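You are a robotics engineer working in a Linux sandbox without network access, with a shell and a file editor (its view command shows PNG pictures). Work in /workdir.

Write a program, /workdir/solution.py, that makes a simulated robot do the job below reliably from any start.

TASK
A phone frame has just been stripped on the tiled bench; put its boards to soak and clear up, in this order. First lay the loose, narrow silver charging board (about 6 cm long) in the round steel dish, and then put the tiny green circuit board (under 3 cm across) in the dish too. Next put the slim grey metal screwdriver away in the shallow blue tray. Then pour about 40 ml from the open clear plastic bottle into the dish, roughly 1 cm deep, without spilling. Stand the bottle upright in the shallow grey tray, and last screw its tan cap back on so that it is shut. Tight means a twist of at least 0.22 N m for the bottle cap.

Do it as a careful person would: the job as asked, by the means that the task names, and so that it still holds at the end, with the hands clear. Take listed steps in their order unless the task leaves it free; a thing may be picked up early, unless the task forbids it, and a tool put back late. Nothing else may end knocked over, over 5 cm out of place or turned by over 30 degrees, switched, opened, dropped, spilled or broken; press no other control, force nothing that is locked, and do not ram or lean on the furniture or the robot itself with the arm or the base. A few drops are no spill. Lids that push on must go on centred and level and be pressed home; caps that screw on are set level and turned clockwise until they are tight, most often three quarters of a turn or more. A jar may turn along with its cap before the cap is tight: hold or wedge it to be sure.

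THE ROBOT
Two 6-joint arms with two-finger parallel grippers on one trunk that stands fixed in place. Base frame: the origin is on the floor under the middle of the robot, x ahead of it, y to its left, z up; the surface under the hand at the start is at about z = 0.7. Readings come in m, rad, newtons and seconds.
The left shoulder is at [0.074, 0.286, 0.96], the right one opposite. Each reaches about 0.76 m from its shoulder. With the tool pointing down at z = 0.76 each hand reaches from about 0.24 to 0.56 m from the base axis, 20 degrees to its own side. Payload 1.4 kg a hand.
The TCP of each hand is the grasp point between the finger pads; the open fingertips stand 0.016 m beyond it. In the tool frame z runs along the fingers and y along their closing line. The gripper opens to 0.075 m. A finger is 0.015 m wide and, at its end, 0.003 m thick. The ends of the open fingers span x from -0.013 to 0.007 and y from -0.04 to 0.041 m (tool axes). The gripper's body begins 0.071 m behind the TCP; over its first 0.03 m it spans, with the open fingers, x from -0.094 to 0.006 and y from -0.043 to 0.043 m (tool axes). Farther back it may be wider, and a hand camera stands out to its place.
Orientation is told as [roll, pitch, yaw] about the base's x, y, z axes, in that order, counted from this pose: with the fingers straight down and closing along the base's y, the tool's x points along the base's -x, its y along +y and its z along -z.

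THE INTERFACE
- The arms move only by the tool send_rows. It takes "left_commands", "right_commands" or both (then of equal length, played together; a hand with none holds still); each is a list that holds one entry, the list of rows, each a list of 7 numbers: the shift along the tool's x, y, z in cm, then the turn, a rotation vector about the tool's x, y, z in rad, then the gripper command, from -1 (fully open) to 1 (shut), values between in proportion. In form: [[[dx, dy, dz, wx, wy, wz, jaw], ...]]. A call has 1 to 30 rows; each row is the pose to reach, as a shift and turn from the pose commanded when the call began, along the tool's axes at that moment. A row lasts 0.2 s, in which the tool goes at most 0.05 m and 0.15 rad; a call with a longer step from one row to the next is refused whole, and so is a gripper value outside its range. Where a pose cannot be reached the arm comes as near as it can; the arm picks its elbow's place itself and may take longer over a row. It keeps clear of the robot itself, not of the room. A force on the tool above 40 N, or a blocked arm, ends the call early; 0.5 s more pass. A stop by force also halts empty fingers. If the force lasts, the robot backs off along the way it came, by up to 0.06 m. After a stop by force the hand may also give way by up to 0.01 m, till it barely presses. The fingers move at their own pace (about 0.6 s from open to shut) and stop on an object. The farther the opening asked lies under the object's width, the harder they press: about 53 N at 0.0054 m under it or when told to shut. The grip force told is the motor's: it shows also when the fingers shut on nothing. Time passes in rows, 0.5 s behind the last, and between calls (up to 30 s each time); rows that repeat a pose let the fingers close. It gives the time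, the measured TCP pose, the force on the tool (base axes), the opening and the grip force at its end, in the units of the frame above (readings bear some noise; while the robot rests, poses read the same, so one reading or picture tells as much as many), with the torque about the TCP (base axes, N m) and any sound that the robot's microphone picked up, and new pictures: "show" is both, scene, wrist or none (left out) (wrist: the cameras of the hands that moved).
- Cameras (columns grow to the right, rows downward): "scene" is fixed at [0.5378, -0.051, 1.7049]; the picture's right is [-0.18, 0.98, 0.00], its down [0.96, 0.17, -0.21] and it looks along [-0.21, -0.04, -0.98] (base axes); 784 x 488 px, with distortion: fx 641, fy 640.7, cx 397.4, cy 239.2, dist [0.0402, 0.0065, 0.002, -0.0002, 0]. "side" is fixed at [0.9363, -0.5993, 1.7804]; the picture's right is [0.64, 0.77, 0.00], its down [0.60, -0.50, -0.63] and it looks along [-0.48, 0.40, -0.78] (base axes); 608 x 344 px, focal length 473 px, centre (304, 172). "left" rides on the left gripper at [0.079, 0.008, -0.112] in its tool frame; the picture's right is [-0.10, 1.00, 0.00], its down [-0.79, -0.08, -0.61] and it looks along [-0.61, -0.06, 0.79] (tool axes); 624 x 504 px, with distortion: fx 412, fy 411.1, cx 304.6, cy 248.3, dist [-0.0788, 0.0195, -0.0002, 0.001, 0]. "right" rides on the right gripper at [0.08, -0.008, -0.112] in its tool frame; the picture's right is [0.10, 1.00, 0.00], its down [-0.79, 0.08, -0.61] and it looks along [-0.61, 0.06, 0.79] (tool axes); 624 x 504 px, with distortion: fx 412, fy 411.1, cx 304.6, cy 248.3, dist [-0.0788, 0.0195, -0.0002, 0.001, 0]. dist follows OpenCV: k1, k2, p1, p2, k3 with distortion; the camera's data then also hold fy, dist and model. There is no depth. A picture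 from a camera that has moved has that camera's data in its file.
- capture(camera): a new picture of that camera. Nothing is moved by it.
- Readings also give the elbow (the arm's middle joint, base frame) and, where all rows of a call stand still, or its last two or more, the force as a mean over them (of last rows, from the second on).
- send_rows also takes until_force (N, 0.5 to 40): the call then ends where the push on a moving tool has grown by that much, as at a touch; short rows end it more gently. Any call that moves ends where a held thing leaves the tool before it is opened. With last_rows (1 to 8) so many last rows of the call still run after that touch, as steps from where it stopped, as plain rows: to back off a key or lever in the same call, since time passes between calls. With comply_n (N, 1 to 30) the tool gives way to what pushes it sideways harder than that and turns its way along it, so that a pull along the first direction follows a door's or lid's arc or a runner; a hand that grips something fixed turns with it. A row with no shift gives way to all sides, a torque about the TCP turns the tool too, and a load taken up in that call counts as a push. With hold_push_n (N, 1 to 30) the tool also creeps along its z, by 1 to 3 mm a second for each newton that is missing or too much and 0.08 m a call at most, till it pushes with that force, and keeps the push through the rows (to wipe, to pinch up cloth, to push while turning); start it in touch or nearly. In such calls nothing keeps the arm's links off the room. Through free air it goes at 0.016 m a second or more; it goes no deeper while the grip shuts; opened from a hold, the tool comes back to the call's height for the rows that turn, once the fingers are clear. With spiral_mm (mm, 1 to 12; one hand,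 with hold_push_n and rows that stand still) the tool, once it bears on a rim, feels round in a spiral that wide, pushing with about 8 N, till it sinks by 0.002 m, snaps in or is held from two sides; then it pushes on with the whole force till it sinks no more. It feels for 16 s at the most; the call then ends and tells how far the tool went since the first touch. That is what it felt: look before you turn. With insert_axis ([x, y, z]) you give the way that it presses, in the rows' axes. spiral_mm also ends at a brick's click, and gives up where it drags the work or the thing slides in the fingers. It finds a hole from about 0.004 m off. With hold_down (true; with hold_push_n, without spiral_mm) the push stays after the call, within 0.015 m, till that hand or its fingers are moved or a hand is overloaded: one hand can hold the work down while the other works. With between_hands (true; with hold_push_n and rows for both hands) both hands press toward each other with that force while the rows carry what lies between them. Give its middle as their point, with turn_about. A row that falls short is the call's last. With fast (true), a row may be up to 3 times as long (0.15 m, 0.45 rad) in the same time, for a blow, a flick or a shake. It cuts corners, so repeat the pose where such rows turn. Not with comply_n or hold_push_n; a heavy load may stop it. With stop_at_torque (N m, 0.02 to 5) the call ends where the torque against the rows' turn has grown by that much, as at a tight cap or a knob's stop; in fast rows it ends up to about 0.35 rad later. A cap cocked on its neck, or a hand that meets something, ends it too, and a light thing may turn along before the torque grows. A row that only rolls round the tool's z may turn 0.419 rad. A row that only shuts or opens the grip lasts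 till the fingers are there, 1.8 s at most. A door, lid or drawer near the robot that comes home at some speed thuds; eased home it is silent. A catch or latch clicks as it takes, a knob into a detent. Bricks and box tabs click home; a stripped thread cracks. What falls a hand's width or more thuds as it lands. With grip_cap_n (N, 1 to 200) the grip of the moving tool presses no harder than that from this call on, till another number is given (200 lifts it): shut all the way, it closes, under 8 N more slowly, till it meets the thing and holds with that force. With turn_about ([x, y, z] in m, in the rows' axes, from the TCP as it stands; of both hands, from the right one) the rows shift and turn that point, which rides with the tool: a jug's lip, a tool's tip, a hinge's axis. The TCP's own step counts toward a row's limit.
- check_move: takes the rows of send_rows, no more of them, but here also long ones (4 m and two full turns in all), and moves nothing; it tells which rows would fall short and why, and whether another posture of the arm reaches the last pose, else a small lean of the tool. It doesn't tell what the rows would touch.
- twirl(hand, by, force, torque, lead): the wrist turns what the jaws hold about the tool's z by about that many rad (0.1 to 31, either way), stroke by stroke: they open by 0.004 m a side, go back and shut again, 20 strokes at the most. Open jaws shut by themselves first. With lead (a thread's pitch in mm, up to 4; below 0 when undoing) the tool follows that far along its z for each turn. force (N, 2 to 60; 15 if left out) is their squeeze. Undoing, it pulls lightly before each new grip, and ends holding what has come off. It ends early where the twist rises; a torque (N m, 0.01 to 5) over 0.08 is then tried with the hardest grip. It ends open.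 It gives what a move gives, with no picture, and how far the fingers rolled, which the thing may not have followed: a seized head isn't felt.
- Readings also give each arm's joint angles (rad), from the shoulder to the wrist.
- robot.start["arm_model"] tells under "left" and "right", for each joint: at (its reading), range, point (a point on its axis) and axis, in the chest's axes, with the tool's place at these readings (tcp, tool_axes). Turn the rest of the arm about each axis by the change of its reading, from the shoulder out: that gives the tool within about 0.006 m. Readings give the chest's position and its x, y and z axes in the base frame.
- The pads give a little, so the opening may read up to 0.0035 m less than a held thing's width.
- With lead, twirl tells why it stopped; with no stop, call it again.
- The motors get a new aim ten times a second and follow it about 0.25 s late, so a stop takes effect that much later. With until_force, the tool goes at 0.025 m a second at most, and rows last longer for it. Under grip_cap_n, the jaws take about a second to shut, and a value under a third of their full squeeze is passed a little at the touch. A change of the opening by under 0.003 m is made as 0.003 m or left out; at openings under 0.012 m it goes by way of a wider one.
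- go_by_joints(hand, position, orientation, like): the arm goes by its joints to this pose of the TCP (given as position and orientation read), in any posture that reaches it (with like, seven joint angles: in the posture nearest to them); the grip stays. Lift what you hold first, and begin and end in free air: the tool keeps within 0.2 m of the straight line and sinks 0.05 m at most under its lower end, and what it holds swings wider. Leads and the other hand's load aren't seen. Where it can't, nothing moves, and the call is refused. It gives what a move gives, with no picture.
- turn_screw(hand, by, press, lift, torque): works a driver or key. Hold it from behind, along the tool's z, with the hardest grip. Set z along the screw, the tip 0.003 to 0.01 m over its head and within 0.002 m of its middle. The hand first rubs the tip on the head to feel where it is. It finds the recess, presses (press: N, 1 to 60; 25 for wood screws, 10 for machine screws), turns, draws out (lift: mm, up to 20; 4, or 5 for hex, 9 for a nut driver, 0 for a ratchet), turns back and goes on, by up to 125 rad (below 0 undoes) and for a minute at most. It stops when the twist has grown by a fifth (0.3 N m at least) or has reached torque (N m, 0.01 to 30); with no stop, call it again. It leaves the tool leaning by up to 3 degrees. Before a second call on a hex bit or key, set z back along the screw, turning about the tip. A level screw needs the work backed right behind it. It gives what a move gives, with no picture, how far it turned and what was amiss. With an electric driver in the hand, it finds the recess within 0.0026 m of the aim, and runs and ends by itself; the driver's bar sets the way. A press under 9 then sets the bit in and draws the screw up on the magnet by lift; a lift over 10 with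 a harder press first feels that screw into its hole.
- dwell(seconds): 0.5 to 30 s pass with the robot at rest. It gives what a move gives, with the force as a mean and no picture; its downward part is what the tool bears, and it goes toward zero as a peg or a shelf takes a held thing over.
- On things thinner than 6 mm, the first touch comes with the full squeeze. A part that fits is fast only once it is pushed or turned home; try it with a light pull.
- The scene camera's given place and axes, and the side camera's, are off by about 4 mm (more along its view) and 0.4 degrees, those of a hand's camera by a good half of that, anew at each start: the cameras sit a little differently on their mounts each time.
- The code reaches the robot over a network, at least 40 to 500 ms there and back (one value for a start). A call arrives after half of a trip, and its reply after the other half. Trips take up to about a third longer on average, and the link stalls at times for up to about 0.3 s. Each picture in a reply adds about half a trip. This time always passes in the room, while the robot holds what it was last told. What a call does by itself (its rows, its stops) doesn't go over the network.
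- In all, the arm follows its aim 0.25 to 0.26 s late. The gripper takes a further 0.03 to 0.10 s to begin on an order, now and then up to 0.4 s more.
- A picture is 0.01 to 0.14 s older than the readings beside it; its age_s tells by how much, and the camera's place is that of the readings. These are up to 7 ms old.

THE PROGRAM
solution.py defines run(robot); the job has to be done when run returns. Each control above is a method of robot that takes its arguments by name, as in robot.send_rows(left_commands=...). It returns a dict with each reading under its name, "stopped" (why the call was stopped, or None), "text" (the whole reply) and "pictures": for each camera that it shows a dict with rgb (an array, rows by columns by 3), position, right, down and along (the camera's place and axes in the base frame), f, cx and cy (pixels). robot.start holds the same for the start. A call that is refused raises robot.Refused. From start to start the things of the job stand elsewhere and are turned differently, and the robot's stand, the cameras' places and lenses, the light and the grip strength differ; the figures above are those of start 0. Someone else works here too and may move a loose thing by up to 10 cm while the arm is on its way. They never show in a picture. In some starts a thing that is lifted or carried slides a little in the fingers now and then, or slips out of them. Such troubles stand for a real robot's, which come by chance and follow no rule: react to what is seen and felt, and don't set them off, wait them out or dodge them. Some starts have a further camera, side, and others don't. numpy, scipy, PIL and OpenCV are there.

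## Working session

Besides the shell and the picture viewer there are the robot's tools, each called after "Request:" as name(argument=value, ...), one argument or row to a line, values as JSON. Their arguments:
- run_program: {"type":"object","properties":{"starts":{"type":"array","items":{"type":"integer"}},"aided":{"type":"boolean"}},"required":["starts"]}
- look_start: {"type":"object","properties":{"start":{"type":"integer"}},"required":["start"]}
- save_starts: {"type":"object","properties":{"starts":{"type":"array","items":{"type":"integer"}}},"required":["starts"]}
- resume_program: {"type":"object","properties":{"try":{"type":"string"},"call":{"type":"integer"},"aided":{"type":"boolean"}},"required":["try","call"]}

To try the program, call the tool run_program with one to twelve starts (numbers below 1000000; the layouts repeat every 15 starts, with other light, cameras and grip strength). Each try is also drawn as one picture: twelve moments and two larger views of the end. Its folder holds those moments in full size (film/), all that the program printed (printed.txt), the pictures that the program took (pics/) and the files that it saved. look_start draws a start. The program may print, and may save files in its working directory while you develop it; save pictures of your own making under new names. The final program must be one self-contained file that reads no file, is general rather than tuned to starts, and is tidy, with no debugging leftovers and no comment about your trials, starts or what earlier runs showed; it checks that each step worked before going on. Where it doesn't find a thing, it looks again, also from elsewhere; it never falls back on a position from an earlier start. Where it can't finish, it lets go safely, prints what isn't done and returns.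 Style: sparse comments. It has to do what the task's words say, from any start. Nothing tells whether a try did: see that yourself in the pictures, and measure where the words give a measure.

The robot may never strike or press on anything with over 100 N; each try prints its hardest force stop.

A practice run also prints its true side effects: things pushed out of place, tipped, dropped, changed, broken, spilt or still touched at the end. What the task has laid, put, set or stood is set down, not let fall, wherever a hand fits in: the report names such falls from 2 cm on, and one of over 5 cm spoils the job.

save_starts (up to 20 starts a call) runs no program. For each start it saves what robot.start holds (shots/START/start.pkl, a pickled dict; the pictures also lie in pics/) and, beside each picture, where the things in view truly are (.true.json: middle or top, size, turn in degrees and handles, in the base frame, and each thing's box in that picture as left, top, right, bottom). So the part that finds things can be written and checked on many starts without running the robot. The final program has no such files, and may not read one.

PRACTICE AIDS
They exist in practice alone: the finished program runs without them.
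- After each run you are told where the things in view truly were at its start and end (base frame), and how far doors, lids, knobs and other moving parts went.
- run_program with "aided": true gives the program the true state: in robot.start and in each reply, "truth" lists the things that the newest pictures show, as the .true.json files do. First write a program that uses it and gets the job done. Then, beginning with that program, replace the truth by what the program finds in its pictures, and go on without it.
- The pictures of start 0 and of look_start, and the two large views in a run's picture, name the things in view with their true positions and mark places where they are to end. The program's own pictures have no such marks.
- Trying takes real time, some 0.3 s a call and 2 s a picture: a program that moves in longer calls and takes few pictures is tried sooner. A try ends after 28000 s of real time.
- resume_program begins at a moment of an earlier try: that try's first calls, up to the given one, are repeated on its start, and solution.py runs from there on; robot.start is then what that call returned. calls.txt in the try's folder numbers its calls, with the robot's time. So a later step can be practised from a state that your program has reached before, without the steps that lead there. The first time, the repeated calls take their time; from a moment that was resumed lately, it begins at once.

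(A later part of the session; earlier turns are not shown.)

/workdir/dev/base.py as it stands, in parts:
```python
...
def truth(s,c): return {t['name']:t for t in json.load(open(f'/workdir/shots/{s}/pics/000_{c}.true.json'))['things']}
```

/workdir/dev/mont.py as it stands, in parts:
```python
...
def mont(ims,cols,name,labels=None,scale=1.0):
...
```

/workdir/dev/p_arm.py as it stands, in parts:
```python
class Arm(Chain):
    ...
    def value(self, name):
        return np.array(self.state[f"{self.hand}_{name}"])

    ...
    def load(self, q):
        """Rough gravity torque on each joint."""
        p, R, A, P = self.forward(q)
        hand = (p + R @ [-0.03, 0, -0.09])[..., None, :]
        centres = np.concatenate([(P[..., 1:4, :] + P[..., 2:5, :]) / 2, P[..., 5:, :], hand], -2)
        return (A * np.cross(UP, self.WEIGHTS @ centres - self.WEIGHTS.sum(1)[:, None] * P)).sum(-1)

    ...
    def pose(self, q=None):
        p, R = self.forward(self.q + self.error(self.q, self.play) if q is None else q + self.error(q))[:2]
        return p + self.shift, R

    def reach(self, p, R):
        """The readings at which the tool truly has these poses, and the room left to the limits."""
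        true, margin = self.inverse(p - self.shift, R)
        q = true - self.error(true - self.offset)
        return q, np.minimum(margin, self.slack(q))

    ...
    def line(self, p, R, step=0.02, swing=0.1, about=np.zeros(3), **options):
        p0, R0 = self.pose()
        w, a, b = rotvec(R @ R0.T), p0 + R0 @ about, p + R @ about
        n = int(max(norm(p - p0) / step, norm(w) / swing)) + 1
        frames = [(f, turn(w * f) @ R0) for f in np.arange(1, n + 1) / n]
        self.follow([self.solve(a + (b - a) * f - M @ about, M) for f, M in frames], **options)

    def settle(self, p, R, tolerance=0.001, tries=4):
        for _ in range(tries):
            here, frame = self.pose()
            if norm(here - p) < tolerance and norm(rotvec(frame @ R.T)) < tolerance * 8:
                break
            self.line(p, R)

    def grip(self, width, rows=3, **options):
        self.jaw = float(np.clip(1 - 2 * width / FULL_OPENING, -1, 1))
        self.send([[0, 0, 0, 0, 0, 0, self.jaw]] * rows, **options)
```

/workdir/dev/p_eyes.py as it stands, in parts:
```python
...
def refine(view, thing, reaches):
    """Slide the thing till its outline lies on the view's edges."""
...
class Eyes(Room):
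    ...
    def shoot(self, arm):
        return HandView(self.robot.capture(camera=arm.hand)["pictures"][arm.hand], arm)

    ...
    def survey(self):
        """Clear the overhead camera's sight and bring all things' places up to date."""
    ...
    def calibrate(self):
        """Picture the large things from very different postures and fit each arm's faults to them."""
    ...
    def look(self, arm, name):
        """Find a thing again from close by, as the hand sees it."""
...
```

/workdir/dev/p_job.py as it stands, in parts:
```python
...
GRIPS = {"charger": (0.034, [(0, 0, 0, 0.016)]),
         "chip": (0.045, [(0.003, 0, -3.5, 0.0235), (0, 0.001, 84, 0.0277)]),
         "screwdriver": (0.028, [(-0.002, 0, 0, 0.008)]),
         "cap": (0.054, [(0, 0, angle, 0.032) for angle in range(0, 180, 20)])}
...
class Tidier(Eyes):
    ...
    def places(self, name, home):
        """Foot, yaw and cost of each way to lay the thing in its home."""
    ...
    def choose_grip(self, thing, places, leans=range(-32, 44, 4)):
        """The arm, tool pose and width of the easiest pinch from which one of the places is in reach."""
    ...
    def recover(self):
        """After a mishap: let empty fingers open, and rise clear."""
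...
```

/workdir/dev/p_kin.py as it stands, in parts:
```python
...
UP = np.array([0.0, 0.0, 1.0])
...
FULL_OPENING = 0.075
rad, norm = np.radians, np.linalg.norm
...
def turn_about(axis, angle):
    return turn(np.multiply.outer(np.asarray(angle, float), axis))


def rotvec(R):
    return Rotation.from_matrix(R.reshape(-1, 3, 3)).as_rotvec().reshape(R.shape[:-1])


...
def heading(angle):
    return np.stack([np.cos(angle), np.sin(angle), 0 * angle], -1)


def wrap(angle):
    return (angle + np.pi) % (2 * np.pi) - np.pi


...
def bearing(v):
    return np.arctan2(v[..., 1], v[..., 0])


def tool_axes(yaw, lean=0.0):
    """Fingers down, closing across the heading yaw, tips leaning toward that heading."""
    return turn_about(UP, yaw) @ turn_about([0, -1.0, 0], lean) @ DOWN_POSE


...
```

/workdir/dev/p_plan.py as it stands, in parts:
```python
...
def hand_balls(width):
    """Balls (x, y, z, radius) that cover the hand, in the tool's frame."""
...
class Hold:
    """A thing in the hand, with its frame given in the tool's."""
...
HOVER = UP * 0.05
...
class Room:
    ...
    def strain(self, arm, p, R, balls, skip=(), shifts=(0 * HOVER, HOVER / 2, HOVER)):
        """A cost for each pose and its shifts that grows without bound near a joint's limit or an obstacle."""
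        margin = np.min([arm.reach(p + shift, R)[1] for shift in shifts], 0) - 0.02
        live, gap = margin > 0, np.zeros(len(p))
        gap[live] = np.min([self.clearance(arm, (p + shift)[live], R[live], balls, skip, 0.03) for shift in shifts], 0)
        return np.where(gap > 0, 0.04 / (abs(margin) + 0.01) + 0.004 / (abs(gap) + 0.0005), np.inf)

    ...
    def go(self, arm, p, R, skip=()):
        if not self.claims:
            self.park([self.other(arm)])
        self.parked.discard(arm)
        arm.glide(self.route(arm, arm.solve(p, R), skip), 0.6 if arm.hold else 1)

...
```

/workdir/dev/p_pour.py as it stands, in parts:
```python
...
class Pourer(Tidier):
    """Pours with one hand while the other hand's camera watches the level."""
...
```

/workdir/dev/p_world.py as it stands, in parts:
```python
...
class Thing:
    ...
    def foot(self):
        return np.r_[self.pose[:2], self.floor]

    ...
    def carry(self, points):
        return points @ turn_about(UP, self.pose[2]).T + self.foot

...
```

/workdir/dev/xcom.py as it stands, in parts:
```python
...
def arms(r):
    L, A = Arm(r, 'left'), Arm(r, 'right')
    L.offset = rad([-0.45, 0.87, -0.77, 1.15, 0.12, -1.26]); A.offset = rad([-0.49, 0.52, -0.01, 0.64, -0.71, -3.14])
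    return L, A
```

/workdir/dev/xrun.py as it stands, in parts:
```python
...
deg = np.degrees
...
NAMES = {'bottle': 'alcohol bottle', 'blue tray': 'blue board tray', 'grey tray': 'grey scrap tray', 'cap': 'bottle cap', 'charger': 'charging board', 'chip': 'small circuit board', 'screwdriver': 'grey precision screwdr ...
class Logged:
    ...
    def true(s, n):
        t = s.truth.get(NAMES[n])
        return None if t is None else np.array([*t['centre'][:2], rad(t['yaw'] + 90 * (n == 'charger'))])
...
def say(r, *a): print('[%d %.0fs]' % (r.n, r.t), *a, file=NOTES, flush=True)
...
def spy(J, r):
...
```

```bash
cd /workdir/dev; cat ../runs/022*/notes.txt | cut -c1-250; python3 - <<'E'
import pickle
L=pickle.load(open('/workdir/runs/022_start2/calls.pkl','rb'))
for i,(n,k,o) in enumerate(L):
    if 56<i<85 and 'left_position' in o: print(i+1,n,{a:b for a,b in k.items() if 'comm' not in a},o['t'],o['left_position'],o['left_orientation'],o['left_grip_width'],o['left_grasp_force'],o['left_contact_force'])
E
ls ../runs/022*/pics | head -50 | tr '\n' ' '
```

```text
[39 126s] calib [-0.1 -0.6  0.2  5.8  0.8  0. ] [-0.5 -0.2 -0.4 -0.3 -0.8  2.9] err [-4.7 -0.7] 
[44 142s] look left charger err [-3.8 -3.6] 0.0
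[51 155s] picked charger w 0.015 lean 8.0
[53 159s] look left dish err [-4.7 -2.8] 
[59 170s] put True [('charger', [0.44, -0.007, 0.706], 0, -40.0), ('chip', [0.31, 0.193, 0.701], 0, 140.0), ('screwdriver', [0.35, 0.237, 0.704], 0, -20.0), ('dish', [0.441, -0.006, 0.716], 0, 129.0)]
[63 182s] look left chip err [-5.2 -2.3] 1.0
[74 208s] look left chip err [-6.1 -2.4] 1.0
[83 228s] survey ['screwdriver err [-13.5   4.5] 2.0']
[85 235s] look left chip err [-4.9 -1.9] -0.0
[98 263s] look left chip err [-4.8 -1.9] 1.0
[107 287s] look left chip err [-5.8 -1.6] -0.0
[109 291s] look left chip err [-5.2 -1.8] 2.0
[122 322s] look left chip err [-4.8 -3. ] 1.0
[131 347s] look left chip err [-5.3 -3.4] 1.0
[141 373s] look left chip err [-5.7 -2. ] 1.0
58 send_rows {} 169.9 [0.4355, -0.0299, 0.7822] [0.117, -0.159, -2.288] 0.0602 0.1 [4.2, -4.5, -1.5]
60 send_rows {} 176.0 [0.2532, 0.4151, 1.0015] [0.03, -0.103, -0.009] 0.0602 0.1 [2.9, 1.2, 0.7]
62 send_rows {} 181.5 [0.3091, 0.1825, 0.7689] [0.03, -0.115, -0.817] 0.0455 0.1 [0.2, 1.4, 1.7]
64 send_rows {} 184.1 [0.3032, 0.1781, 0.7256] [0.007, -0.098, -0.749] 0.0455 0.0 [-2.0, 1.2, 2.2]
65 send_rows {} 185.3 [0.3074, 0.1804, 0.726] [0.016, -0.11, -0.739] 0.0455 0.0 [2.6, -2.0, -2.1]
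66 send_rows {} 186.5 [0.3045, 0.1797, 0.7251] [0.01, -0.103, -0.74] 0.0455 0.1 [0.2, 0.8, 1.1]
67 send_rows {} 188.4 [0.3015, 0.1806, 0.715] [0.009, -0.099, -0.74] 0.0455 0.0 [-1.9, 1.5, 6.6]
68 send_rows {'grip_cap_n': 15} 192.6 [0.3011, 0.1797, 0.7149] [0.009, -0.094, -0.738] 0.0 43.4 [-2.5, 1.6, 5.1]
69 send_rows {} 195.5 [0.3049, 0.1811, 0.7669] [0.012, -0.097, -0.733] 0.0 43.8 [0.8, -0.5, -2.9]
70 send_rows {} 197.1 [0.306, 0.1804, 0.7676] [0.012, -0.101, -0.733] 0.0119 0.0 [1.4, -1.0, -2.7]
71 send_rows {} 201.0 [0.2552, 0.4127, 1.0023] [0.03, -0.101, -0.006] 0.0119 0.2 [0.1, -1.3, -2.8]
73 send_rows {} 208.2 [0.2679, 0.2135, 0.7648] [-0.009, 0.039, -0.383] 0.0451 0.0 [0.2, 1.4, 2.2]
75 send_rows {} 210.8 [0.2673, 0.2129, 0.7215] [-0.01, 0.035, -0.436] 0.0451 0.0 [-0.9, 0.4, 1.7]
76 send_rows {} 212.1 [0.2668, 0.2121, 0.722] [-0.007, 0.037, -0.449] 0.0451 0.0 [2.5, 0.3, -1.8]
77 send_rows {} 213.3 [0.2676, 0.2126, 0.7219] [-0.009, 0.033, -0.437] 0.0451 0.1 [0.6, -1.5, -1.3]
78 send_rows {} 215.1 [0.2674, 0.2123, 0.7127] [-0.014, 0.033, -0.434] 0.0451 0.0 [-1.7, 0.7, 6.3]
79 send_rows {'grip_cap_n': 15} 219.6 [0.2688, 0.2114, 0.7133] [-0.019, 0.035, -0.431] 0.0 43.7 [0.3, -0.2, 8.1]
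80 send_rows {} 222.4 [0.2671, 0.2111, 0.7627] [-0.016, 0.037, -0.443] 0.0 43.8 [0.3, -0.4, -2.4]
81 send_rows {} 224.1 [0.2673, 0.2111, 0.7627] [-0.014, 0.037, -0.447] 0.0119 0.0 [0.4, 0.4, -2.4]
82 send_rows {} 227.8 [0.255, 0.4136, 0.9999] [0.027, -0.096, 0.0] 0.0119 0.1 [1.4, -1.6, -1.9]
84 send_rows {} 234.9 [0.2696, 0.2238, 0.773] [-0.112, -0.022, 1.132] 0.0451 0.1 [0.3, 1.0, 2.6]
000_left.json 000_left.png 000_right.json 000_right.png 000_scene.json 000_scene.png 000_side.json 000_side.png 004_scene.json 004_scene.png 007_left.json 007_left.png 009_left.json 009_left.png 013_left.json 013_left.png 016_left.json 016_left.png 019_left.json 019_left.png 023_left.json 023_left.png 026_left.json 026_left.png 028_left.json 028_left.png 032_right.json 032_right.png 035_right.json 035_right.png 038_right.json 038_right.png 042_right.json 042_right.png 046_right.json 046_right.png 049_right.json 049_right.png 051_right.json 051_right.png 054_right.json 054_right.png 056_scene.json 056_scene.png 060_left.json 060_left.png 071_left.json 071_left.png 078_left.json 078_left.png 
```

View /workdir/runs/022_start2/film.png

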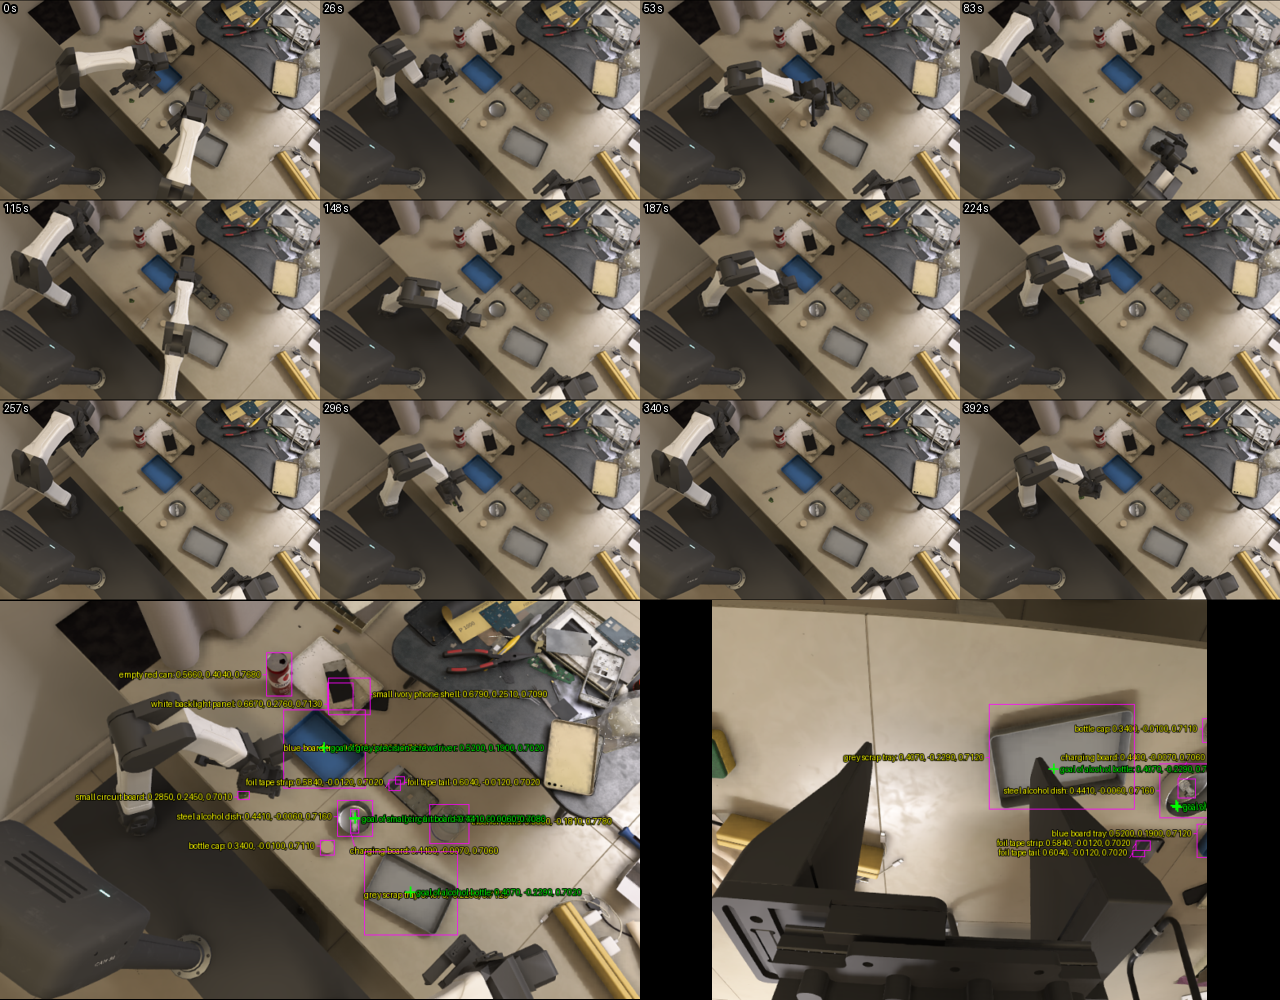

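```bash
cd /workdir/dev; cat mont.py; python3 - <<'E'
import pickle
L=pickle.load(open('/workdir/runs/022_start2/calls.pkl','rb'))
for i,(n,k,o) in enumerate(L):
    if 56<i and k.get('grip_cap_n'): 
        for j in (i-2,i-1,i):
            o=L[j][2]; print(j+1,o['t'],o['left_position'],o['left_orientation'],o['left_grip_width'],o['left_contact_force'],o['left_moment'])
    if n=='capture' and i>56: print('   ',i+1,[(t['centre'],t['yaw'],t.get('tilt')) for t in o['truth'] if 'small circ' in t['name']])
print([t for t in o.get('truth',[]) if 'small circ' in t['name']])
L=pickle.load(open('/workdir/runs/020_start2/calls.pkl','rb'))
for i,(n,k,o) in enumerate(L):
    if 56<i<75 and k.get('grip_cap_n'): 
        for j in (i-2,i-1,i):
            o=L[j][2]; print(j+1,o['t'],o['left_position'],o['left_orientation'],o['left_grip_width'],o['left_contact_force'],o['left_moment'])
    if n=='capture' and i==60: print([t for t in o.get('truth',[]) if 'small circ' in t['name']])
E
```

```text
import cv2,numpy as np,sys,glob,os
def mont(ims,cols,name,labels=None,scale=1.0):
    out=[]
    H=max(i.shape[0] for i in ims); W=max(i.shape[1] for i in ims)
    for k,i in enumerate(ims):
        if i.ndim==2: i=cv2.cvtColor(i,cv2.COLOR_GRAY2BGR)
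        c=np.zeros((H,W,3),np.uint8); c[:i.shape[0],:i.shape[1]]=i
        c=cv2.resize(c,None,fx=scale,fy=scale,interpolation=cv2.INTER_AREA if scale<1 else cv2.INTER_CUBIC)
        if labels: cv2.putText(c,str(labels[k]),(4,16),0,0.5,(0,0,255),1,cv2.LINE_AA)
        out.append(c)
    while len(out)%cols: out.append(np.zeros_like(out[0]))
    cv2.imwrite('/workdir/v/'+name+'.png',np.vstack([np.hstack(out[i:i+cols]) for i in range(0,len(out),cols)]))
if __name__=='__main__':
    run,cols,scale=sys.argv[1],int(sys.argv[2]),float(sys.argv[3])
    d=glob.glob(f'/workdir/runs/{run}*')[0]
    fs=[f for p in sys.argv[4:] for f in sorted(glob.glob(f'{d}/pics/{p}.png'))]
    mont([cv2.imread(f) for f in fs],cols,'m',[os.path.basename(f)[:-4] for f in fs],scale)
    59 [([0.31, 0.193, 0.701], 140.0, 0)]
    61 [([0.31, 0.193, 0.701], 140.0, 0)]
    63 [([0.31, 0.193, 0.701], 140.0, 0)]
66 186.5 [0.3045, 0.1797, 0.7251] [0.01, -0.103, -0.74] 0.0455 [0.2, 0.8, 1.1] [0.01, -0.01, -0.05]
67 188.4 [0.3015, 0.1806, 0.715] [0.009, -0.099, -0.74] 0.0455 [-1.9, 1.5, 6.6] [-0.12, 0.09, -0.02]
68 192.6 [0.3011, 0.1797, 0.7149] [0.009, -0.094, -0.738] 0.0 [-2.5, 1.6, 5.1] [-0.07, 0.03, 0.04]
    72 [([0.273, 0.223, 0.701], 157.0, 0)]
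    74 [([0.273, 0.223, 0.701], 157.0, 0)]
77 213.3 [0.2676, 0.2126, 0.7219] [-0.009, 0.033, -0.437] 0.0451 [0.6, -1.5, -1.3] [0.09, 0.02, -0.01]
78 215.1 [0.2674, 0.2123, 0.7127] [-0.014, 0.033, -0.434] 0.0451 [-1.7, 0.7, 6.3] [-0.03, 0.03, -0.03]
79 219.6 [0.2688, 0.2114, 0.7133] [-0.019, 0.035, -0.431] 0.0 [0.3, -0.2, 8.1] [0.05, 0.12, 0.05]
    83 [([0.268, 0.225, 0.701], 159.0, 0)]
    85 [([0.268, 0.225, 0.701], 159.0, 0)]
90 242.4 [0.271, 0.2209, 0.7291] [-0.11, -0.023, 1.093] 0.0451 [-1.9, -0.2, 2.0] [-0.02, 0.03, -0.01]
91 244.5 [0.2625, 0.2224, 0.7187] [-0.08, -0.023, 1.091] 0.0448 [0.4, 1.4, 7.5] [-0.06, 0.05, -0.03]
92 248.1 [0.2666, 0.2205, 0.7188] [-0.098, -0.023, 1.093] 0.0 [-0.6, 0.8, 6.5] [-0.03, 0.1, 0.04]
    96 [([0.242, 0.196, 0.701], 69.0, 0)]
    98 [([0.242, 0.196, 0.701], 69.0, 0)]
99 265.9 [0.2424, 0.1911, 0.7291] [-0.106, 0.068, 1.143] 0.0451 [-0.4, 1.2, 2.2] [-0.03, 0.04, -0.02]
100 267.7 [0.2374, 0.1988, 0.7194] [-0.08, 0.052, 1.161] 0.0448 [-1.0, -0.5, 10.3] [0.08, -0.11, -0.02]
101 271.9 [0.2418, 0.1958, 0.7196] [-0.1, 0.057, 1.162] 0.0 [0.4, -0.1, 8.4] [0.13, 0.1, -0.04]
    105 [([0.255, 0.224, 0.701], 79.0, 0)]
    107 [([0.312, 0.17, 0.701], 82.0, 0)]
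    109 [([0.312, 0.17, 0.701], 82.0, 0)]
114 298.7 [0.3076, 0.1648, 0.7304] [-0.093, 0.032, 1.393] 0.0451 [2.0, 0.0, -0.3] [0.02, 0.0, 0.0]
115 300.7 [0.3033, 0.1681, 0.7206] [-0.072, 0.012, 1.391] 0.0448 [-2.9, 2.0, 9.0] [-0.05, -0.08, 0.02]
116 304.8 [0.3118, 0.1656, 0.7217] [-0.098, 0.016, 1.396] 0.0 [0.0, 1.7, 8.6] [0.03, 0.12, -0.05]
    120 [([0.312, 0.17, 0.701], 93.0, 0)]
    122 [([0.312, 0.17, 0.701], 93.0, 0)]
123 324.4 [0.3059, 0.1527, 0.727] [0.075, -0.072, -1.58] 0.0451 [-0.9, 2.7, 1.7] [0.02, 0.01, -0.03]
124 326.4 [0.2995, 0.1543, 0.7168] [0.056, -0.079, -1.576] 0.0448 [-1.0, 0.9, 8.5] [-0.02, -0.05, -0.02]
125 330.6 [0.3033, 0.1522, 0.7166] [0.07, -0.077, -1.572] 0.0 [1.3, -0.6, 6.4] [0.02, 0.16, -0.03]
    129 [([0.31, 0.197, 0.701], 104.0, 0)]
    131 [([0.31, 0.197, 0.701], 104.0, 0)]
133 351.2 [0.3072, 0.1824, 0.7277] [0.07, -0.155, -1.37] 0.0451 [-0.7, -1.5, -0.7] [0.0, -0.07, 0.02]
134 353.0 [0.2999, 0.1838, 0.7178] [0.054, -0.14, -1.372] 0.0451 [0.8, -0.1, 5.9] [0.09, 0.0, 0.04]
135 357.3 [0.3023, 0.1836, 0.7177] [0.064, -0.138, -1.379] 0.0 [0.4, 0.6, 5.1] [0.02, 0.12, 0.03]
    139 [([0.303, 0.222, 0.701], 127.0, 0)]
    141 [([0.303, 0.222, 0.701], 127.0, 0)]
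146 380.6 [0.3008, 0.2107, 0.73] [0.051, -0.234, -0.982] 0.0451 [-2.9, 1.8, 2.8] [0.0, 0.01, -0.04]
147 382.7 [0.2918, 0.2125, 0.7188] [0.028, -0.218, -0.979] 0.0451 [-0.6, -0.2, 7.9] [0.09, 0.07, -0.03]
148 387.0 [0.2947, 0.2126, 0.7189] [0.042, -0.22, -0.983] 0.0 [0.7, 0.3, 7.1] [0.08, 0.16, 0.0]
[{'name': 'small circuit board', 'centre': [0.285, 0.245, 0.701], 'size': [0.028, 0.024, 0.001], 'yaw': 156.0, 'tilt': 0, 'foot_top_z': [0.7, 0.701]}]
[{'name': 'small circuit board', 'centre': [0.31, 0.193, 0.701], 'size': [0.028, 0.024, 0.001], 'yaw': 140.0, 'tilt': 0, 'foot_top_z': [0.7, 0.701]}]
66 173.1 [0.3076, 0.18, 0.7244] [0.014, -0.108, -0.733] 0.0451 [0.6, -0.8, 1.7] [0.0, 0.02, 0.05]
67 175.0 [0.3019, 0.1808, 0.7149] [0.01, -0.096, -0.743] 0.0448 [-0.6, -0.3, 7.1] [-0.19, 0.2, 0.05]
68 178.4 [0.3018, 0.1804, 0.715] [0.011, -0.098, -0.749] 0.022 [0.6, -0.6, 6.4] [-0.02, 0.19, 0.05]
```

```bash
cd /workdir/dev; cat > y4.py <<'E'
def main(r):
    J = Pourer(r); wrapm, keep = spy(J, r)
    J.survey(); J.calibrate(); name = 'chip'; home = J.things[name].foot.copy(); rng = np.random.default_rng(3)
    for trial in range(24):
        push, cap = [(6, 15), (6, 7), (3, 4), (6, 4), (3, 7), (10, 10)][trial % 6]
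        if trial == 0 or not ok: J.survey()
        for looks in range(3):
            thing = J.things[name]; arm, p, R, width = J.choose_grip(thing, J.places(name, 'dish'), [0]) or J.choose_grip(thing, J.places(name, 'dish'))
            here, frame = arm.pose()
            if looks and norm(here - p - HOVER) < 0.012 and norm(rotvec(frame @ R.T)) < 0.25: break
            arm.jaw = 1 - 2 * GRIPS[name][0] / FULL_OPENING
            J.go(arm, p + HOVER, R); J.look(arm, name)
        t0 = r.true(name)
        arm.line(p + UP * 0.008, R, step=0.012); arm.settle(p + UP * 0.008, R); arm.line(p, R, step=0.002, push=push)
        pp, RR = arm.pose(); f = arm.value('contact_force')[2]
        r.label = 'down %d' % trial
        if trial < 6: J.shoot(arm)
        arm.grip(0, rows=4, grip_cap_n=cap); w1 = arm.width; g1 = arm.value('grasp_force')
        r.label = 'shut %d' % trial
        if trial < 6: J.shoot(arm)
        r.label = None
        arm.line(p + UP * .03, R, step=0.006); w2 = arm.width; J.shoot(arm); t = r.truth[NAMES[name]]; ok = t['centre'][2] > .71
        say(r, 'TRIAL', push, cap, arm.hand[0], 'w0 %.4f' % width, 'off', ((pp - p) @ R * 1e3).round(1), deg(rotvec(R.T @ RR)).round(1), 'f', f, 'w', w1, g1, w2, 'OK' if ok else 'FAIL', t['centre'][2], t['tilt'], ((r.true(name) - t0)[:2] @ turn_about(UP, t0[2])[:2, :2] * 1e3).round())
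        if ok:
            hold = Hold(thing, p, R); R2 = turn_about(UP, rng.uniform(-.3, .3)) @ R; p2 = home - R2 @ hold.foot
            if arm.reach(p2, R2)[1] < .1: p2, R2 = p, R
            arm.line(p2 + UP * .03, R2); arm.line(p2 + UP * .002, R2, step=.006); thing.pose[:] = [*(p2 + R2 @ hold.foot)[:2], bearing((R2 @ hold.axes)[:, 0])]
            arm.grip(.045); arm.line(p2 + HOVER, R2, step=.01)
        else: arm.grip(.045); arm.line(p + HOVER, R, step=.01)
E
./mk.sh p_kin.py p_arm.py p_view.py p_world.py p_plan.py p_eyes.py p_job.py p_pour.py xrun.py y4.py
```

```text
(no output)
```

Request:
run_program(
  starts=[2],
  aided=true,
)

```text
start 2: the program ran to its end; ended at 235 s after 101 calls; force stops 0; side effects: none; picture: runs/023_start2/film.png
truly, at the start (base frame, m): charging board middle [0.277, 0.058, 0.702], turned -78.0 degrees; dish top [0.441, -0.006, 0.704], turned 129.0 degrees; small circuit board middle [0.31, 0.193, 0.701], turned 140.0 degrees; steel alcohol dish middle [0.441, -0.006, 0.716], turned 129.0 degrees; grey precision screwdriver middle [0.35, 0.237, 0.704], turned -20.0 degrees; board tray top [0.52, 0.19, 0.702], turned -90.0 degrees; alcohol bottle middle [0.586, -0.181, 0.778], turned 163.0 degrees; scrap tray top [0.407, -0.229, 0.702], turned -73.0 degrees; bottle cap middle [0.34, -0.01, 0.711], turned -90.0 degrees; grey scrap tray middle [0.407, -0.229, 0.712], turned -73.0 degrees; blue board tray middle [0.52, 0.19, 0.712], turned -90.0 degrees; foil tape strip middle [0.584, -0.012, 0.702], turned -90.0 degrees; empty red can middle [0.566, 0.404, 0.768], turned -132.0 degrees; foil tape tail middle [0.604, -0.012, 0.702], turned to -0.2 degrees (shut 0.0, open 100.0); stripped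 phone frame middle [0.6, -0.05, 0.703], turned -90.0 degrees; foil tape tail middle [0.62, -0.012, 0.702], turned to 0.2 degrees (shut 0.0, open 100.0)
truly, at the end (base frame, m): charging board middle [0.277, 0.058, 0.702], turned -78.0 degrees; dish top [0.441, -0.006, 0.704], turned 129.0 degrees; small circuit board middle [0.279, 0.223, 0.701], turned 127.0 degrees; steel alcohol dish middle [0.441, -0.006, 0.716], turned 129.0 degrees; grey precision screwdriver middle [0.35, 0.237, 0.704], turned -20.0 degrees; board tray top [0.52, 0.19, 0.702], turned -90.0 degrees; alcohol bottle middle [0.586, -0.181, 0.778], turned 163.0 degrees; scrap tray top [0.407, -0.229, 0.702], turned -73.0 degrees; blue board tray middle [0.52, 0.19, 0.712], turned -90.0 degrees; bottle cap middle [0.34, -0.01, 0.711], turned -90.0 degrees; empty red can middle [0.566, 0.404, 0.768], turned -132.0 degrees; grey scrap tray middle [0.407, -0.229, 0.712], turned -73.0 degrees; white backlight panel middle [0.667, 0.276, 0.713], turned -128.0 degrees; small ivory phone shell middle [0.679, 0.251, 0.709], turned -95.0 degrees; foil tape strip middle [0.584, -0.012, 0.702], turned -90.0 degrees; white tablet back cover middle [0.681, 0.322, 0.707], turned -89.0 degrees
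truly, parts that move: foil tape tail turns from 0 (shut) to 100 (open) degrees: -0.2 at the start, -0.2 to -0.2 on the way, -0.2 at the end; foil tape tail turns from 0 (shut) to 100 (open) degrees: 0.2 at the start, 0.2 to 0.2 on the way, 0.2 at the end; foil tape tail turns from 0 (shut) to 100 (open) degrees: -0.2 at the start, -0.2 to -0.2 on the way, -0.2 at the end; near board catch slides from 0 (shut) to 1 (open) mm: -0 at the start, -0 to -0 on the way, -0 at the end; far board catch slides from 0 (shut) to 1 (open) mm: -0 at the start, -0 to -0 on the way, -0 at the end; curved tweezers arm turns from 0 (shut) to 4 (open) degrees: -0 at the start, -0 to -0 on the way, -0 at the end
Traceback (most recent call last):
  File "solution.py", line 1197, in run
    try: main(r)
         ~~~~^^^
  File "solution.py", line 1217, in main
    arm.grip(0, rows=4, grip_cap_n=cap); w1 = arm.width; g1 = arm.value('grasp_force')
    ~~~~~~~~^^^^^^^^^^^^^^^^^^^^^^^^^^^
  File "solution.py", line 259, in grip
    self.send([[0, 0, 0, 0, 0, 0, self.jaw]] * rows, **options)
    ~~~~~~~~~^^^^^^^^^^^^^^^^^^^^^^^^^^^^^^^^^^^^^^^^^^^^^^^^^^
  File "solution.py", line 212, in send
    raise Stopped(f"the {self.hand} arm was stopped: {stop}")
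<run_path>.Stopped: the left arm was stopped: stopped in row 3 (left hand): the held thing left the tool; the commanded pose is now the measured one
```

```bash
cd /workdir/dev; grep -v look ../runs/023*/notes.txt | cut -c1-250
```

```text
[40 123s] calib [-0.  -0.4  0.3  6.   0.9  0.1] [-0.5 -0.4 -0.6 -0.  -0.8  2.8] err [-4.6 -0.9] 
[55 152s] TRIAL 6 15 l w0 0.0235 off [ 5.1 -1.4  1.7] [ 0.4  0.7 -0. ] f 8.6 w 0.022 12.2 0.022 OK 0.729 1 [7. 2.]
[70 176s] TRIAL 6 7 l w0 0.0235 off [ 2.3 -2.9  1. ] [0.3 0.2 0.3] f 4.5 w 0.0 1.6 0.0 FAIL 0.701 0 [25. -8.]
[87 207s] TRIAL 3 4 l w0 0.0235 off [-1.3  0.5  0.6] [-0.1 -0.3  0.3] f 2.6 w 0.0003 0.0 0.0003 FAIL 0.701 0 [23. -1.]
[91 215s] survey ['screwdriver err [-13.5   4.5] 2.0']
[101 234s] send_rows stopped in row 3 (left hand): the held thing left the tool; the commanded pose is now the measured one ['stopped in row 3 (left hand): the held thing left the tool; the commanded pose is now the measured one']
```

```bash
cd /workdir/dev; cat > vw.py <<'E'
import pickle,glob,cv2,numpy as np,sys
from mont import mont
def views(run):
    V=pickle.load(open(glob.glob(f'/workdir/runs/{run}*')[0]+'/views.pkl','rb'))
    return V
def img(d): return cv2.imdecode(d['png'],1)
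E
python3 - <<'E'
from vw import *
V=views('023'); ims=[];L=[]
for d in V:
    if d['label']: ims.append(img(d)[150:330,170:420]); L.append('%d %s'%(d['n'],d['label']))
mont(ims,4,'m',L,1.5)
E
```

```text
(no output)
```

View /workdir/v/m.png

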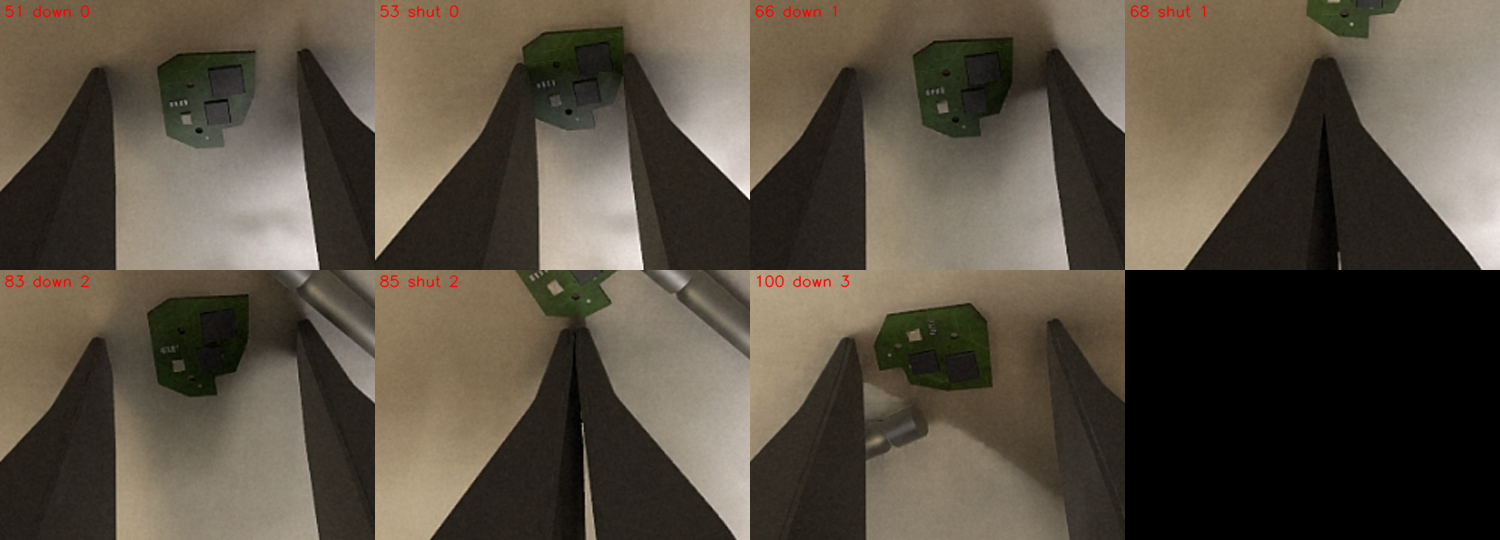

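```bash
cd /workdir/dev; cat > y4.py <<'E'
def main(r):
    J = Pourer(r); wrapm, keep = spy(J, r)
    J.survey(); J.calibrate(); name = 'chip'; home = J.things[name].foot.copy(); rng = np.random.default_rng(3); ok = False; arm = J.arms[0]
    for trial, (kind, dx, lean, push, cap) in enumerate(TRIALS):
      try:
        if not ok and (trial == 0 or lost): J.survey()
        lost = True
        for looks in range(4):
            thing = J.things[name]; x, y, ang, width = GRIPS[name][1][kind]; best = (np.inf,)
            for half in (0, 1):
                R = tool_axes(thing.pose[2] + rad(ang) + np.pi * half, rad(lean) * (1 - 2 * half))
                l = lean * (1 - 2 * half); c = thing.carry(np.array([x, y, 0]) + heading(rad(ang)) * dx / 1000); p = c - R @ [np.clip(0.0015 + 0.02 * rad(l), -0.003, 0.005), 0, .016]
                cost = J.strain(arm, p[None], R[None], hand_balls(.045), [name])[0]
                if cost < best[0]: best = (cost, p, R, half)
            cost, p, R, half = best
            here, frame = arm.pose()
            if looks and norm(here - p - HOVER) < 0.012 and norm(rotvec(frame @ R.T)) < 0.25: break
            arm.jaw = 1 - 2 * GRIPS[name][0] / FULL_OPENING
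            J.go(arm, p + HOVER, R); J.look(arm, name)
        t0 = r.true(name)
        arm.line(p + UP * 0.008, R, step=0.012); arm.settle(p + UP * 0.008, R); arm.line(p, R, step=0.002, push=push)
        pp, RR = arm.pose(); f = arm.value('contact_force')[2]
        r.label = 'down %d' % trial; v = J.shoot(arm); th = refine(v, Thing(name, thing.pose), (8, 5, 3)); rel = ((v.tcp + v.axes[:, 2] * .016 - th.foot) @ turn_about(UP, th.pose[2]) * 1e3).round(1)
        try: arm.grip(0, rows=4, grip_cap_n=cap)
        except Stopped: pass
        w1 = arm.width; g1 = arm.value('grasp_force')
        r.label = 'shut %d' % trial; J.shoot(arm); r.label = None; t1 = r.true(name)
        ok = w1 > .015
        if ok:
            try: arm.line(p + UP * .03, R, step=0.006)
            except Stopped: pass
            J.shoot(arm); t = r.truth[NAMES[name]]; ok = t['centre'][2] > .71
        say(r, 'TRIAL', trial, (kind, dx, lean, push, cap), 'half', half, 'tip', rel, deg(rotvec(R.T @ RR)).round(1), 'f', f, 'w', w1, g1, 'OK' if ok else 'FAIL', ((t1 - t0)[:2] @ turn_about(UP, t0[2])[:2, :2] * 1e3).round(), deg(wrap(t1 - t0)[2]).round())
        if ok:
            hold = Hold(thing, p, R); yaw = bearing(home - arm.base) + rad(rng.uniform(-50, 50)); R2 = turn_about(UP, yaw - bearing(-R[:, 0])) @ R; p2 = home - R2 @ hold.foot
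            if arm.reach(p2, R2)[1] < .1: p2, R2 = p, R
            arm.line(p2 + UP * .03, R2); arm.line(p2 + UP * .002, R2, step=.006); thing.pose[:] = [*(p2 + R2 @ hold.foot)[:2], bearing((R2 @ hold.axes)[:, 0])]
            arm.grip(.045); arm.line(p2 + HOVER, R2, step=.01)
        else: arm.grip(.045); arm.line(p + HOVER, R, step=.01); J.look(arm, name)
        lost = False
      except Exception as e:
        say(r, 'EXC', trial, repr(e)[:100]); ok = False; lost = True; J.mistakes = []; J.recover()
TRIALS = [(k, dx, lean, 5, 12) for _ in range(2) for k, dx in ((0, 5), (1, 0), (0, 2), (0, 8), (1, 3)) for lean in (0, 14, -14)]
E
./mk.sh p_kin.py p_arm.py p_view.py p_world.py p_plan.py p_eyes.py p_job.py p_pour.py xrun.py y4.py
```

```text
(no output)
```

Request:
run_program(
  starts=[1],
  aided=true,
)

```text
start 1: the program ran to its end; ended at 362 s after 188 calls; force stops 0; side effects: none; picture: runs/024_start1/film.png
truly, at the start (base frame, m): charging board middle [0.343, 0.184, 0.702], turned 65.0 degrees; dish top [0.42, 0.032, 0.704], turned -11.0 degrees; small circuit board middle [0.289, 0.127, 0.701], turned 68.0 degrees; steel alcohol dish middle [0.42, 0.032, 0.716], turned -11.0 degrees; grey precision screwdriver middle [0.245, 0.183, 0.704], turned -8.0 degrees; board tray top [0.47, 0.19, 0.702], turned -90.0 degrees; alcohol bottle middle [0.565, -0.203, 0.778], turned 98.0 degrees; scrap tray top [0.374, -0.211, 0.702], turned 143.0 degrees; bottle cap middle [0.29, -0.01, 0.711], turned -90.0 degrees; grey scrap tray middle [0.374, -0.211, 0.712], turned 143.0 degrees; blue board tray middle [0.47, 0.19, 0.712], turned -90.0 degrees; foil tape strip middle [0.534, -0.012, 0.702], turned -90.0 degrees; foil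 tape tail middle [0.554, -0.012, 0.702], turned to -0.2 degrees (shut 0.0, open 100.0); foil tape tail middle [0.57, -0.012, 0.702], turned to 0.2 degrees (shut 0.0, open 100.0); stripped phone frame middle [0.55, -0.05, 0.703], turned -90.0 degrees; empty red can middle [0.516, 0.404, 0.768], turned -132.0 degrees
truly, at the end (base frame, m): charging board middle [0.343, 0.184, 0.702], turned 65.0 degrees; dish top [0.42, 0.032, 0.704], turned -11.0 degrees; small circuit board middle [0.217, 0.146, 0.701], turned -9.0 degrees; steel alcohol dish middle [0.42, 0.032, 0.716], turned -11.0 degrees; grey precision screwdriver middle [0.225, 0.193, 0.704], turned 28.0 degrees; board tray top [0.47, 0.19, 0.702], turned -90.0 degrees; alcohol bottle middle [0.565, -0.203, 0.778], turned 98.0 degrees; scrap tray top [0.374, -0.211, 0.702], turned 143.0 degrees; empty red can middle [0.516, 0.404, 0.768], turned -132.0 degrees; grey scrap tray middle [0.374, -0.211, 0.712], turned 143.0 degrees; glue crumb middle [0.511, 0.327, 0.701], turned 60.0 degrees; blue board tray middle [0.47, 0.19, 0.712], turned -90.0 degrees; narrow charger lead tip middle [0.543, -0.493, 0.703], turned 179.0 degrees
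truly, parts that move: foil tape tail turns from 0 (shut) to 100 (open) degrees: -0.2 at the start, -0.2 to -0.2 on the way, -0.2 at the end; foil tape tail turns from 0 (shut) to 100 (open) degrees: 0.2 at the start, 0.2 to 0.2 on the way, 0.2 at the end; near board catch slides from 0 (shut) to 1 (open) mm: -0 at the start, -0 to -0 on the way, -0 at the end; far board catch slides from 0 (shut) to 1 (open) mm: -0 at the start, -0 to -0 on the way, -0 at the end; curved tweezers arm turns from 0 (shut) to 4 (open) degrees: -0 at the start, -0 to -0 on the way, -0 at the end; pliers handle turns from 0 (shut) to 38 (open) degrees: 0 at the start, 0 to 0 on the way, 0 at the end; foil tape tail turns from 0 (shut) to 100 (open) degrees: -0.2 at the start, -0.2 to -0.2 on the way, -0.2 at the end
```

```bash
cd /workdir/dev; grep -v look ../runs/024*/notes.txt | cut -c1-200
```

```text
[37 111s] calib [-0.2 -0.3 -1.1 -0.4 -1.2 -3.8] [-0.1  0.1 -1.6  2.8  2.2 -0.4] err [-5.1  0.7] 
[39 116s] survey ['screwdriver err [-61.5 -46.5] -81.0']
[51 140s] TRIAL 0 (0, 5, 0, 5, 12) half 1 tip [ 6.5  4.4 -0.9] [ 0.3 -0.1 -0.1] f 6.4 w 0.0218 12.8 OK [8. 1.] 3.0
[64 162s] TRIAL 1 (0, 5, 14, 5, 12) half 1 tip [ 9.7 -0.3  0.2] [ 0.  -0.6  0.1] f 6.5 w 0.0 15.7 FAIL [12. -3.] -1.0
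[74 178s] TRIAL 2 (0, 5, -14, 5, 12) half 1 tip [6.2 3.2 0.6] [0.8 0.4 0. ] f 8.0 w 0.0 37.8 FAIL [24. -4.] 30.0
[88 201s] TRIAL 3 (1, 0, 0, 5, 12) half 1 tip [-2.9 -0.5  4.5] [ 0.1 -0.2 -0.3] f 11.8 w 0.0007 0.0 FAIL [-1.  1.] -2.0
[98 217s] TRIAL 4 (1, 0, 14, 5, 12) half 1 tip [1.4 4.4 0.3] [-0.  -0.4 -0.1] f 8.0 w 0.0 1.1 FAIL [-11.  14.] -7.0
[101 221s] EXC 5 ValueError('not enough values to unpack (expected 4, got 1)')
[104 226s] survey ['screwdriver err [-41.5 -65.5] -117.0']
[117 247s] TRIAL 6 (0, 2, 0, 5, 12) half 1 tip [ 4.2  0.4 -1.2] [ 0.2 -0.1  0.1] f 6.8 w 0.0218 12.8 OK [ 7. -0.] 3.0
[134 274s] TRIAL 7 (0, 2, 14, 5, 12) half 1 tip [ 2.7 -0.8  0.4] [-0.3 -1.5 -0.2] f 7.4 w 0.0204 7.9 FAIL [0. 2.] 1.0
[147 293s] TRIAL 8 (0, 2, -14, 5, 12) half 1 tip [3.  2.3 0.2] [ 0.2  0.9 -0.2] f 7.9 w 0.0 2.2 FAIL [51. 40.] -128.0
[150 297s] EXC 8 Trouble('the chip is not where it was seen')
[153 303s] survey ['screwdriver err [-41.5 -71.5] -117.0']
[153 303s] EXC 9 ValueError('not enough values to unpack (expected 4, got 1)')
[154 303s] survey ['screwdriver err [-41.5 -71.5] -117.0']
[154 303s] EXC 10 ValueError('not enough values to unpack (expected 4, got 1)')
[155 303s] survey ['screwdriver err [-41.5 -71.5] -117.0']
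[155 303s] EXC 11 ValueError('not enough values to unpack (expected 4, got 1)')
[156 303s] survey ['screwdriver err [-41.5 -71.5] -117.0']
[156 303s] EXC 12 ValueError('not enough values to unpack (expected 4, got 1)')
[157 303s] survey ['screwdriver err [-41.5 -71.5] -117.0']
[157 303s] EXC 13 ValueError('not enough values to unpack (expected 4, got 1)')
[158 303s] survey ['screwdriver err [-41.5 -65.5] -117.0']
[169 332s] TRIAL 14 (1, 3, -14, 5, 12) half 0 tip [-4.   5.6  0.5] [-0.3 -0.4 -0. ] f 11.3 w 0.0 33.2 FAIL [ 0. -1.] 0.0
[172 336s] EXC 15 ValueError('not enough values to unpack (expected 4, got 1)')
[175 342s] survey ['screwdriver err [-41.5 -65.5] -117.0']
[175 342s] EXC 16 ValueError('not enough values to unpack (expected 4, got 1)')
[176 342s] survey ['screwdriver err [-41.5 -71.5] -117.0']
[176 342s] EXC 17 ValueError('not enough values to unpack (expected 4, got 1)')
[177 342s] survey ['screwdriver err [-41.5 -71.5] -117.0']
[177 342s] EXC 18 ValueError('not enough values to unpack (expected 4, got 1)')
[178 342s] survey ['screwdriver err [-41.5 -67. ] -117.0']
[178 342s] EXC 19 ValueError('not enough values to unpack (expected 4, got 1)')
[179 342s] survey ['screwdriver err [-41.5 -71.5] -117.0']
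[179 342s] EXC 20 ValueError('not enough values to unpack (expected 4, got 1)')
[180 342s] survey ['screwdriver err [-41.5 -65.5] -117.0']
[180 342s] EXC 21 ValueError('not enough values to unpack (expected 4, got 1)')
[181 342s] survey ['screwdriver err [-41.5 -73. ] -117.0']
[181 342s] EXC 22 ValueError('not enough values to unpack (expected 4, got 1)')
[182 342s] survey ['screwdriver err [-43. -67.] -117.0']
[182 342s] EXC 23 ValueError('not enough values to unpack (expected 4, got 1)')
[183 342s] survey ['screwdriver err [-43. -67.] -117.0']
[183 342s] EXC 24 ValueError('not enough values to unpack (expected 4, got 1)')
[184 342s] survey ['screwdriver err [-41.5 -71.5] -117.0']
[184 342s] EXC 25 ValueError('not enough values to unpack (expected 4, got 1)')
[185 342s] survey ['screwdriver err [-41.5 -71.5] -117.0']
[185 342s] EXC 26 ValueError('not enough values to unpack (expected 4, got 1)')
[186 342s] survey ['screwdriver err [-41.5 -71.5] -117.0']
[186 342s] EXC 27 ValueError('not enough values to unpack (expected 4, got 1)')
[187 342s] survey ['screwdriver err [-41.5 -65.5] -117.0']
[187 342s] EXC 28 ValueError('not enough values to unpack (expected 4, got 1)')
[188 342s] survey ['screwdriver err [-41.5 -65.5] -117.0']
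[188 342s] EXC 29 ValueError('not enough values to unpack (expected 4, got 1)')
```

```bash
cd /workdir/dev; python3 - <<'E'
from vw import *
V=views('024'); ims=[];L=[]
for d in V:
    if d['label']: ims.append(img(d)[150:320,190:410]); L.append('%d %s'%(d['n'],d['label']))
mont(ims,6,'m',L,1.2)
E
```

```text
(no output)
```

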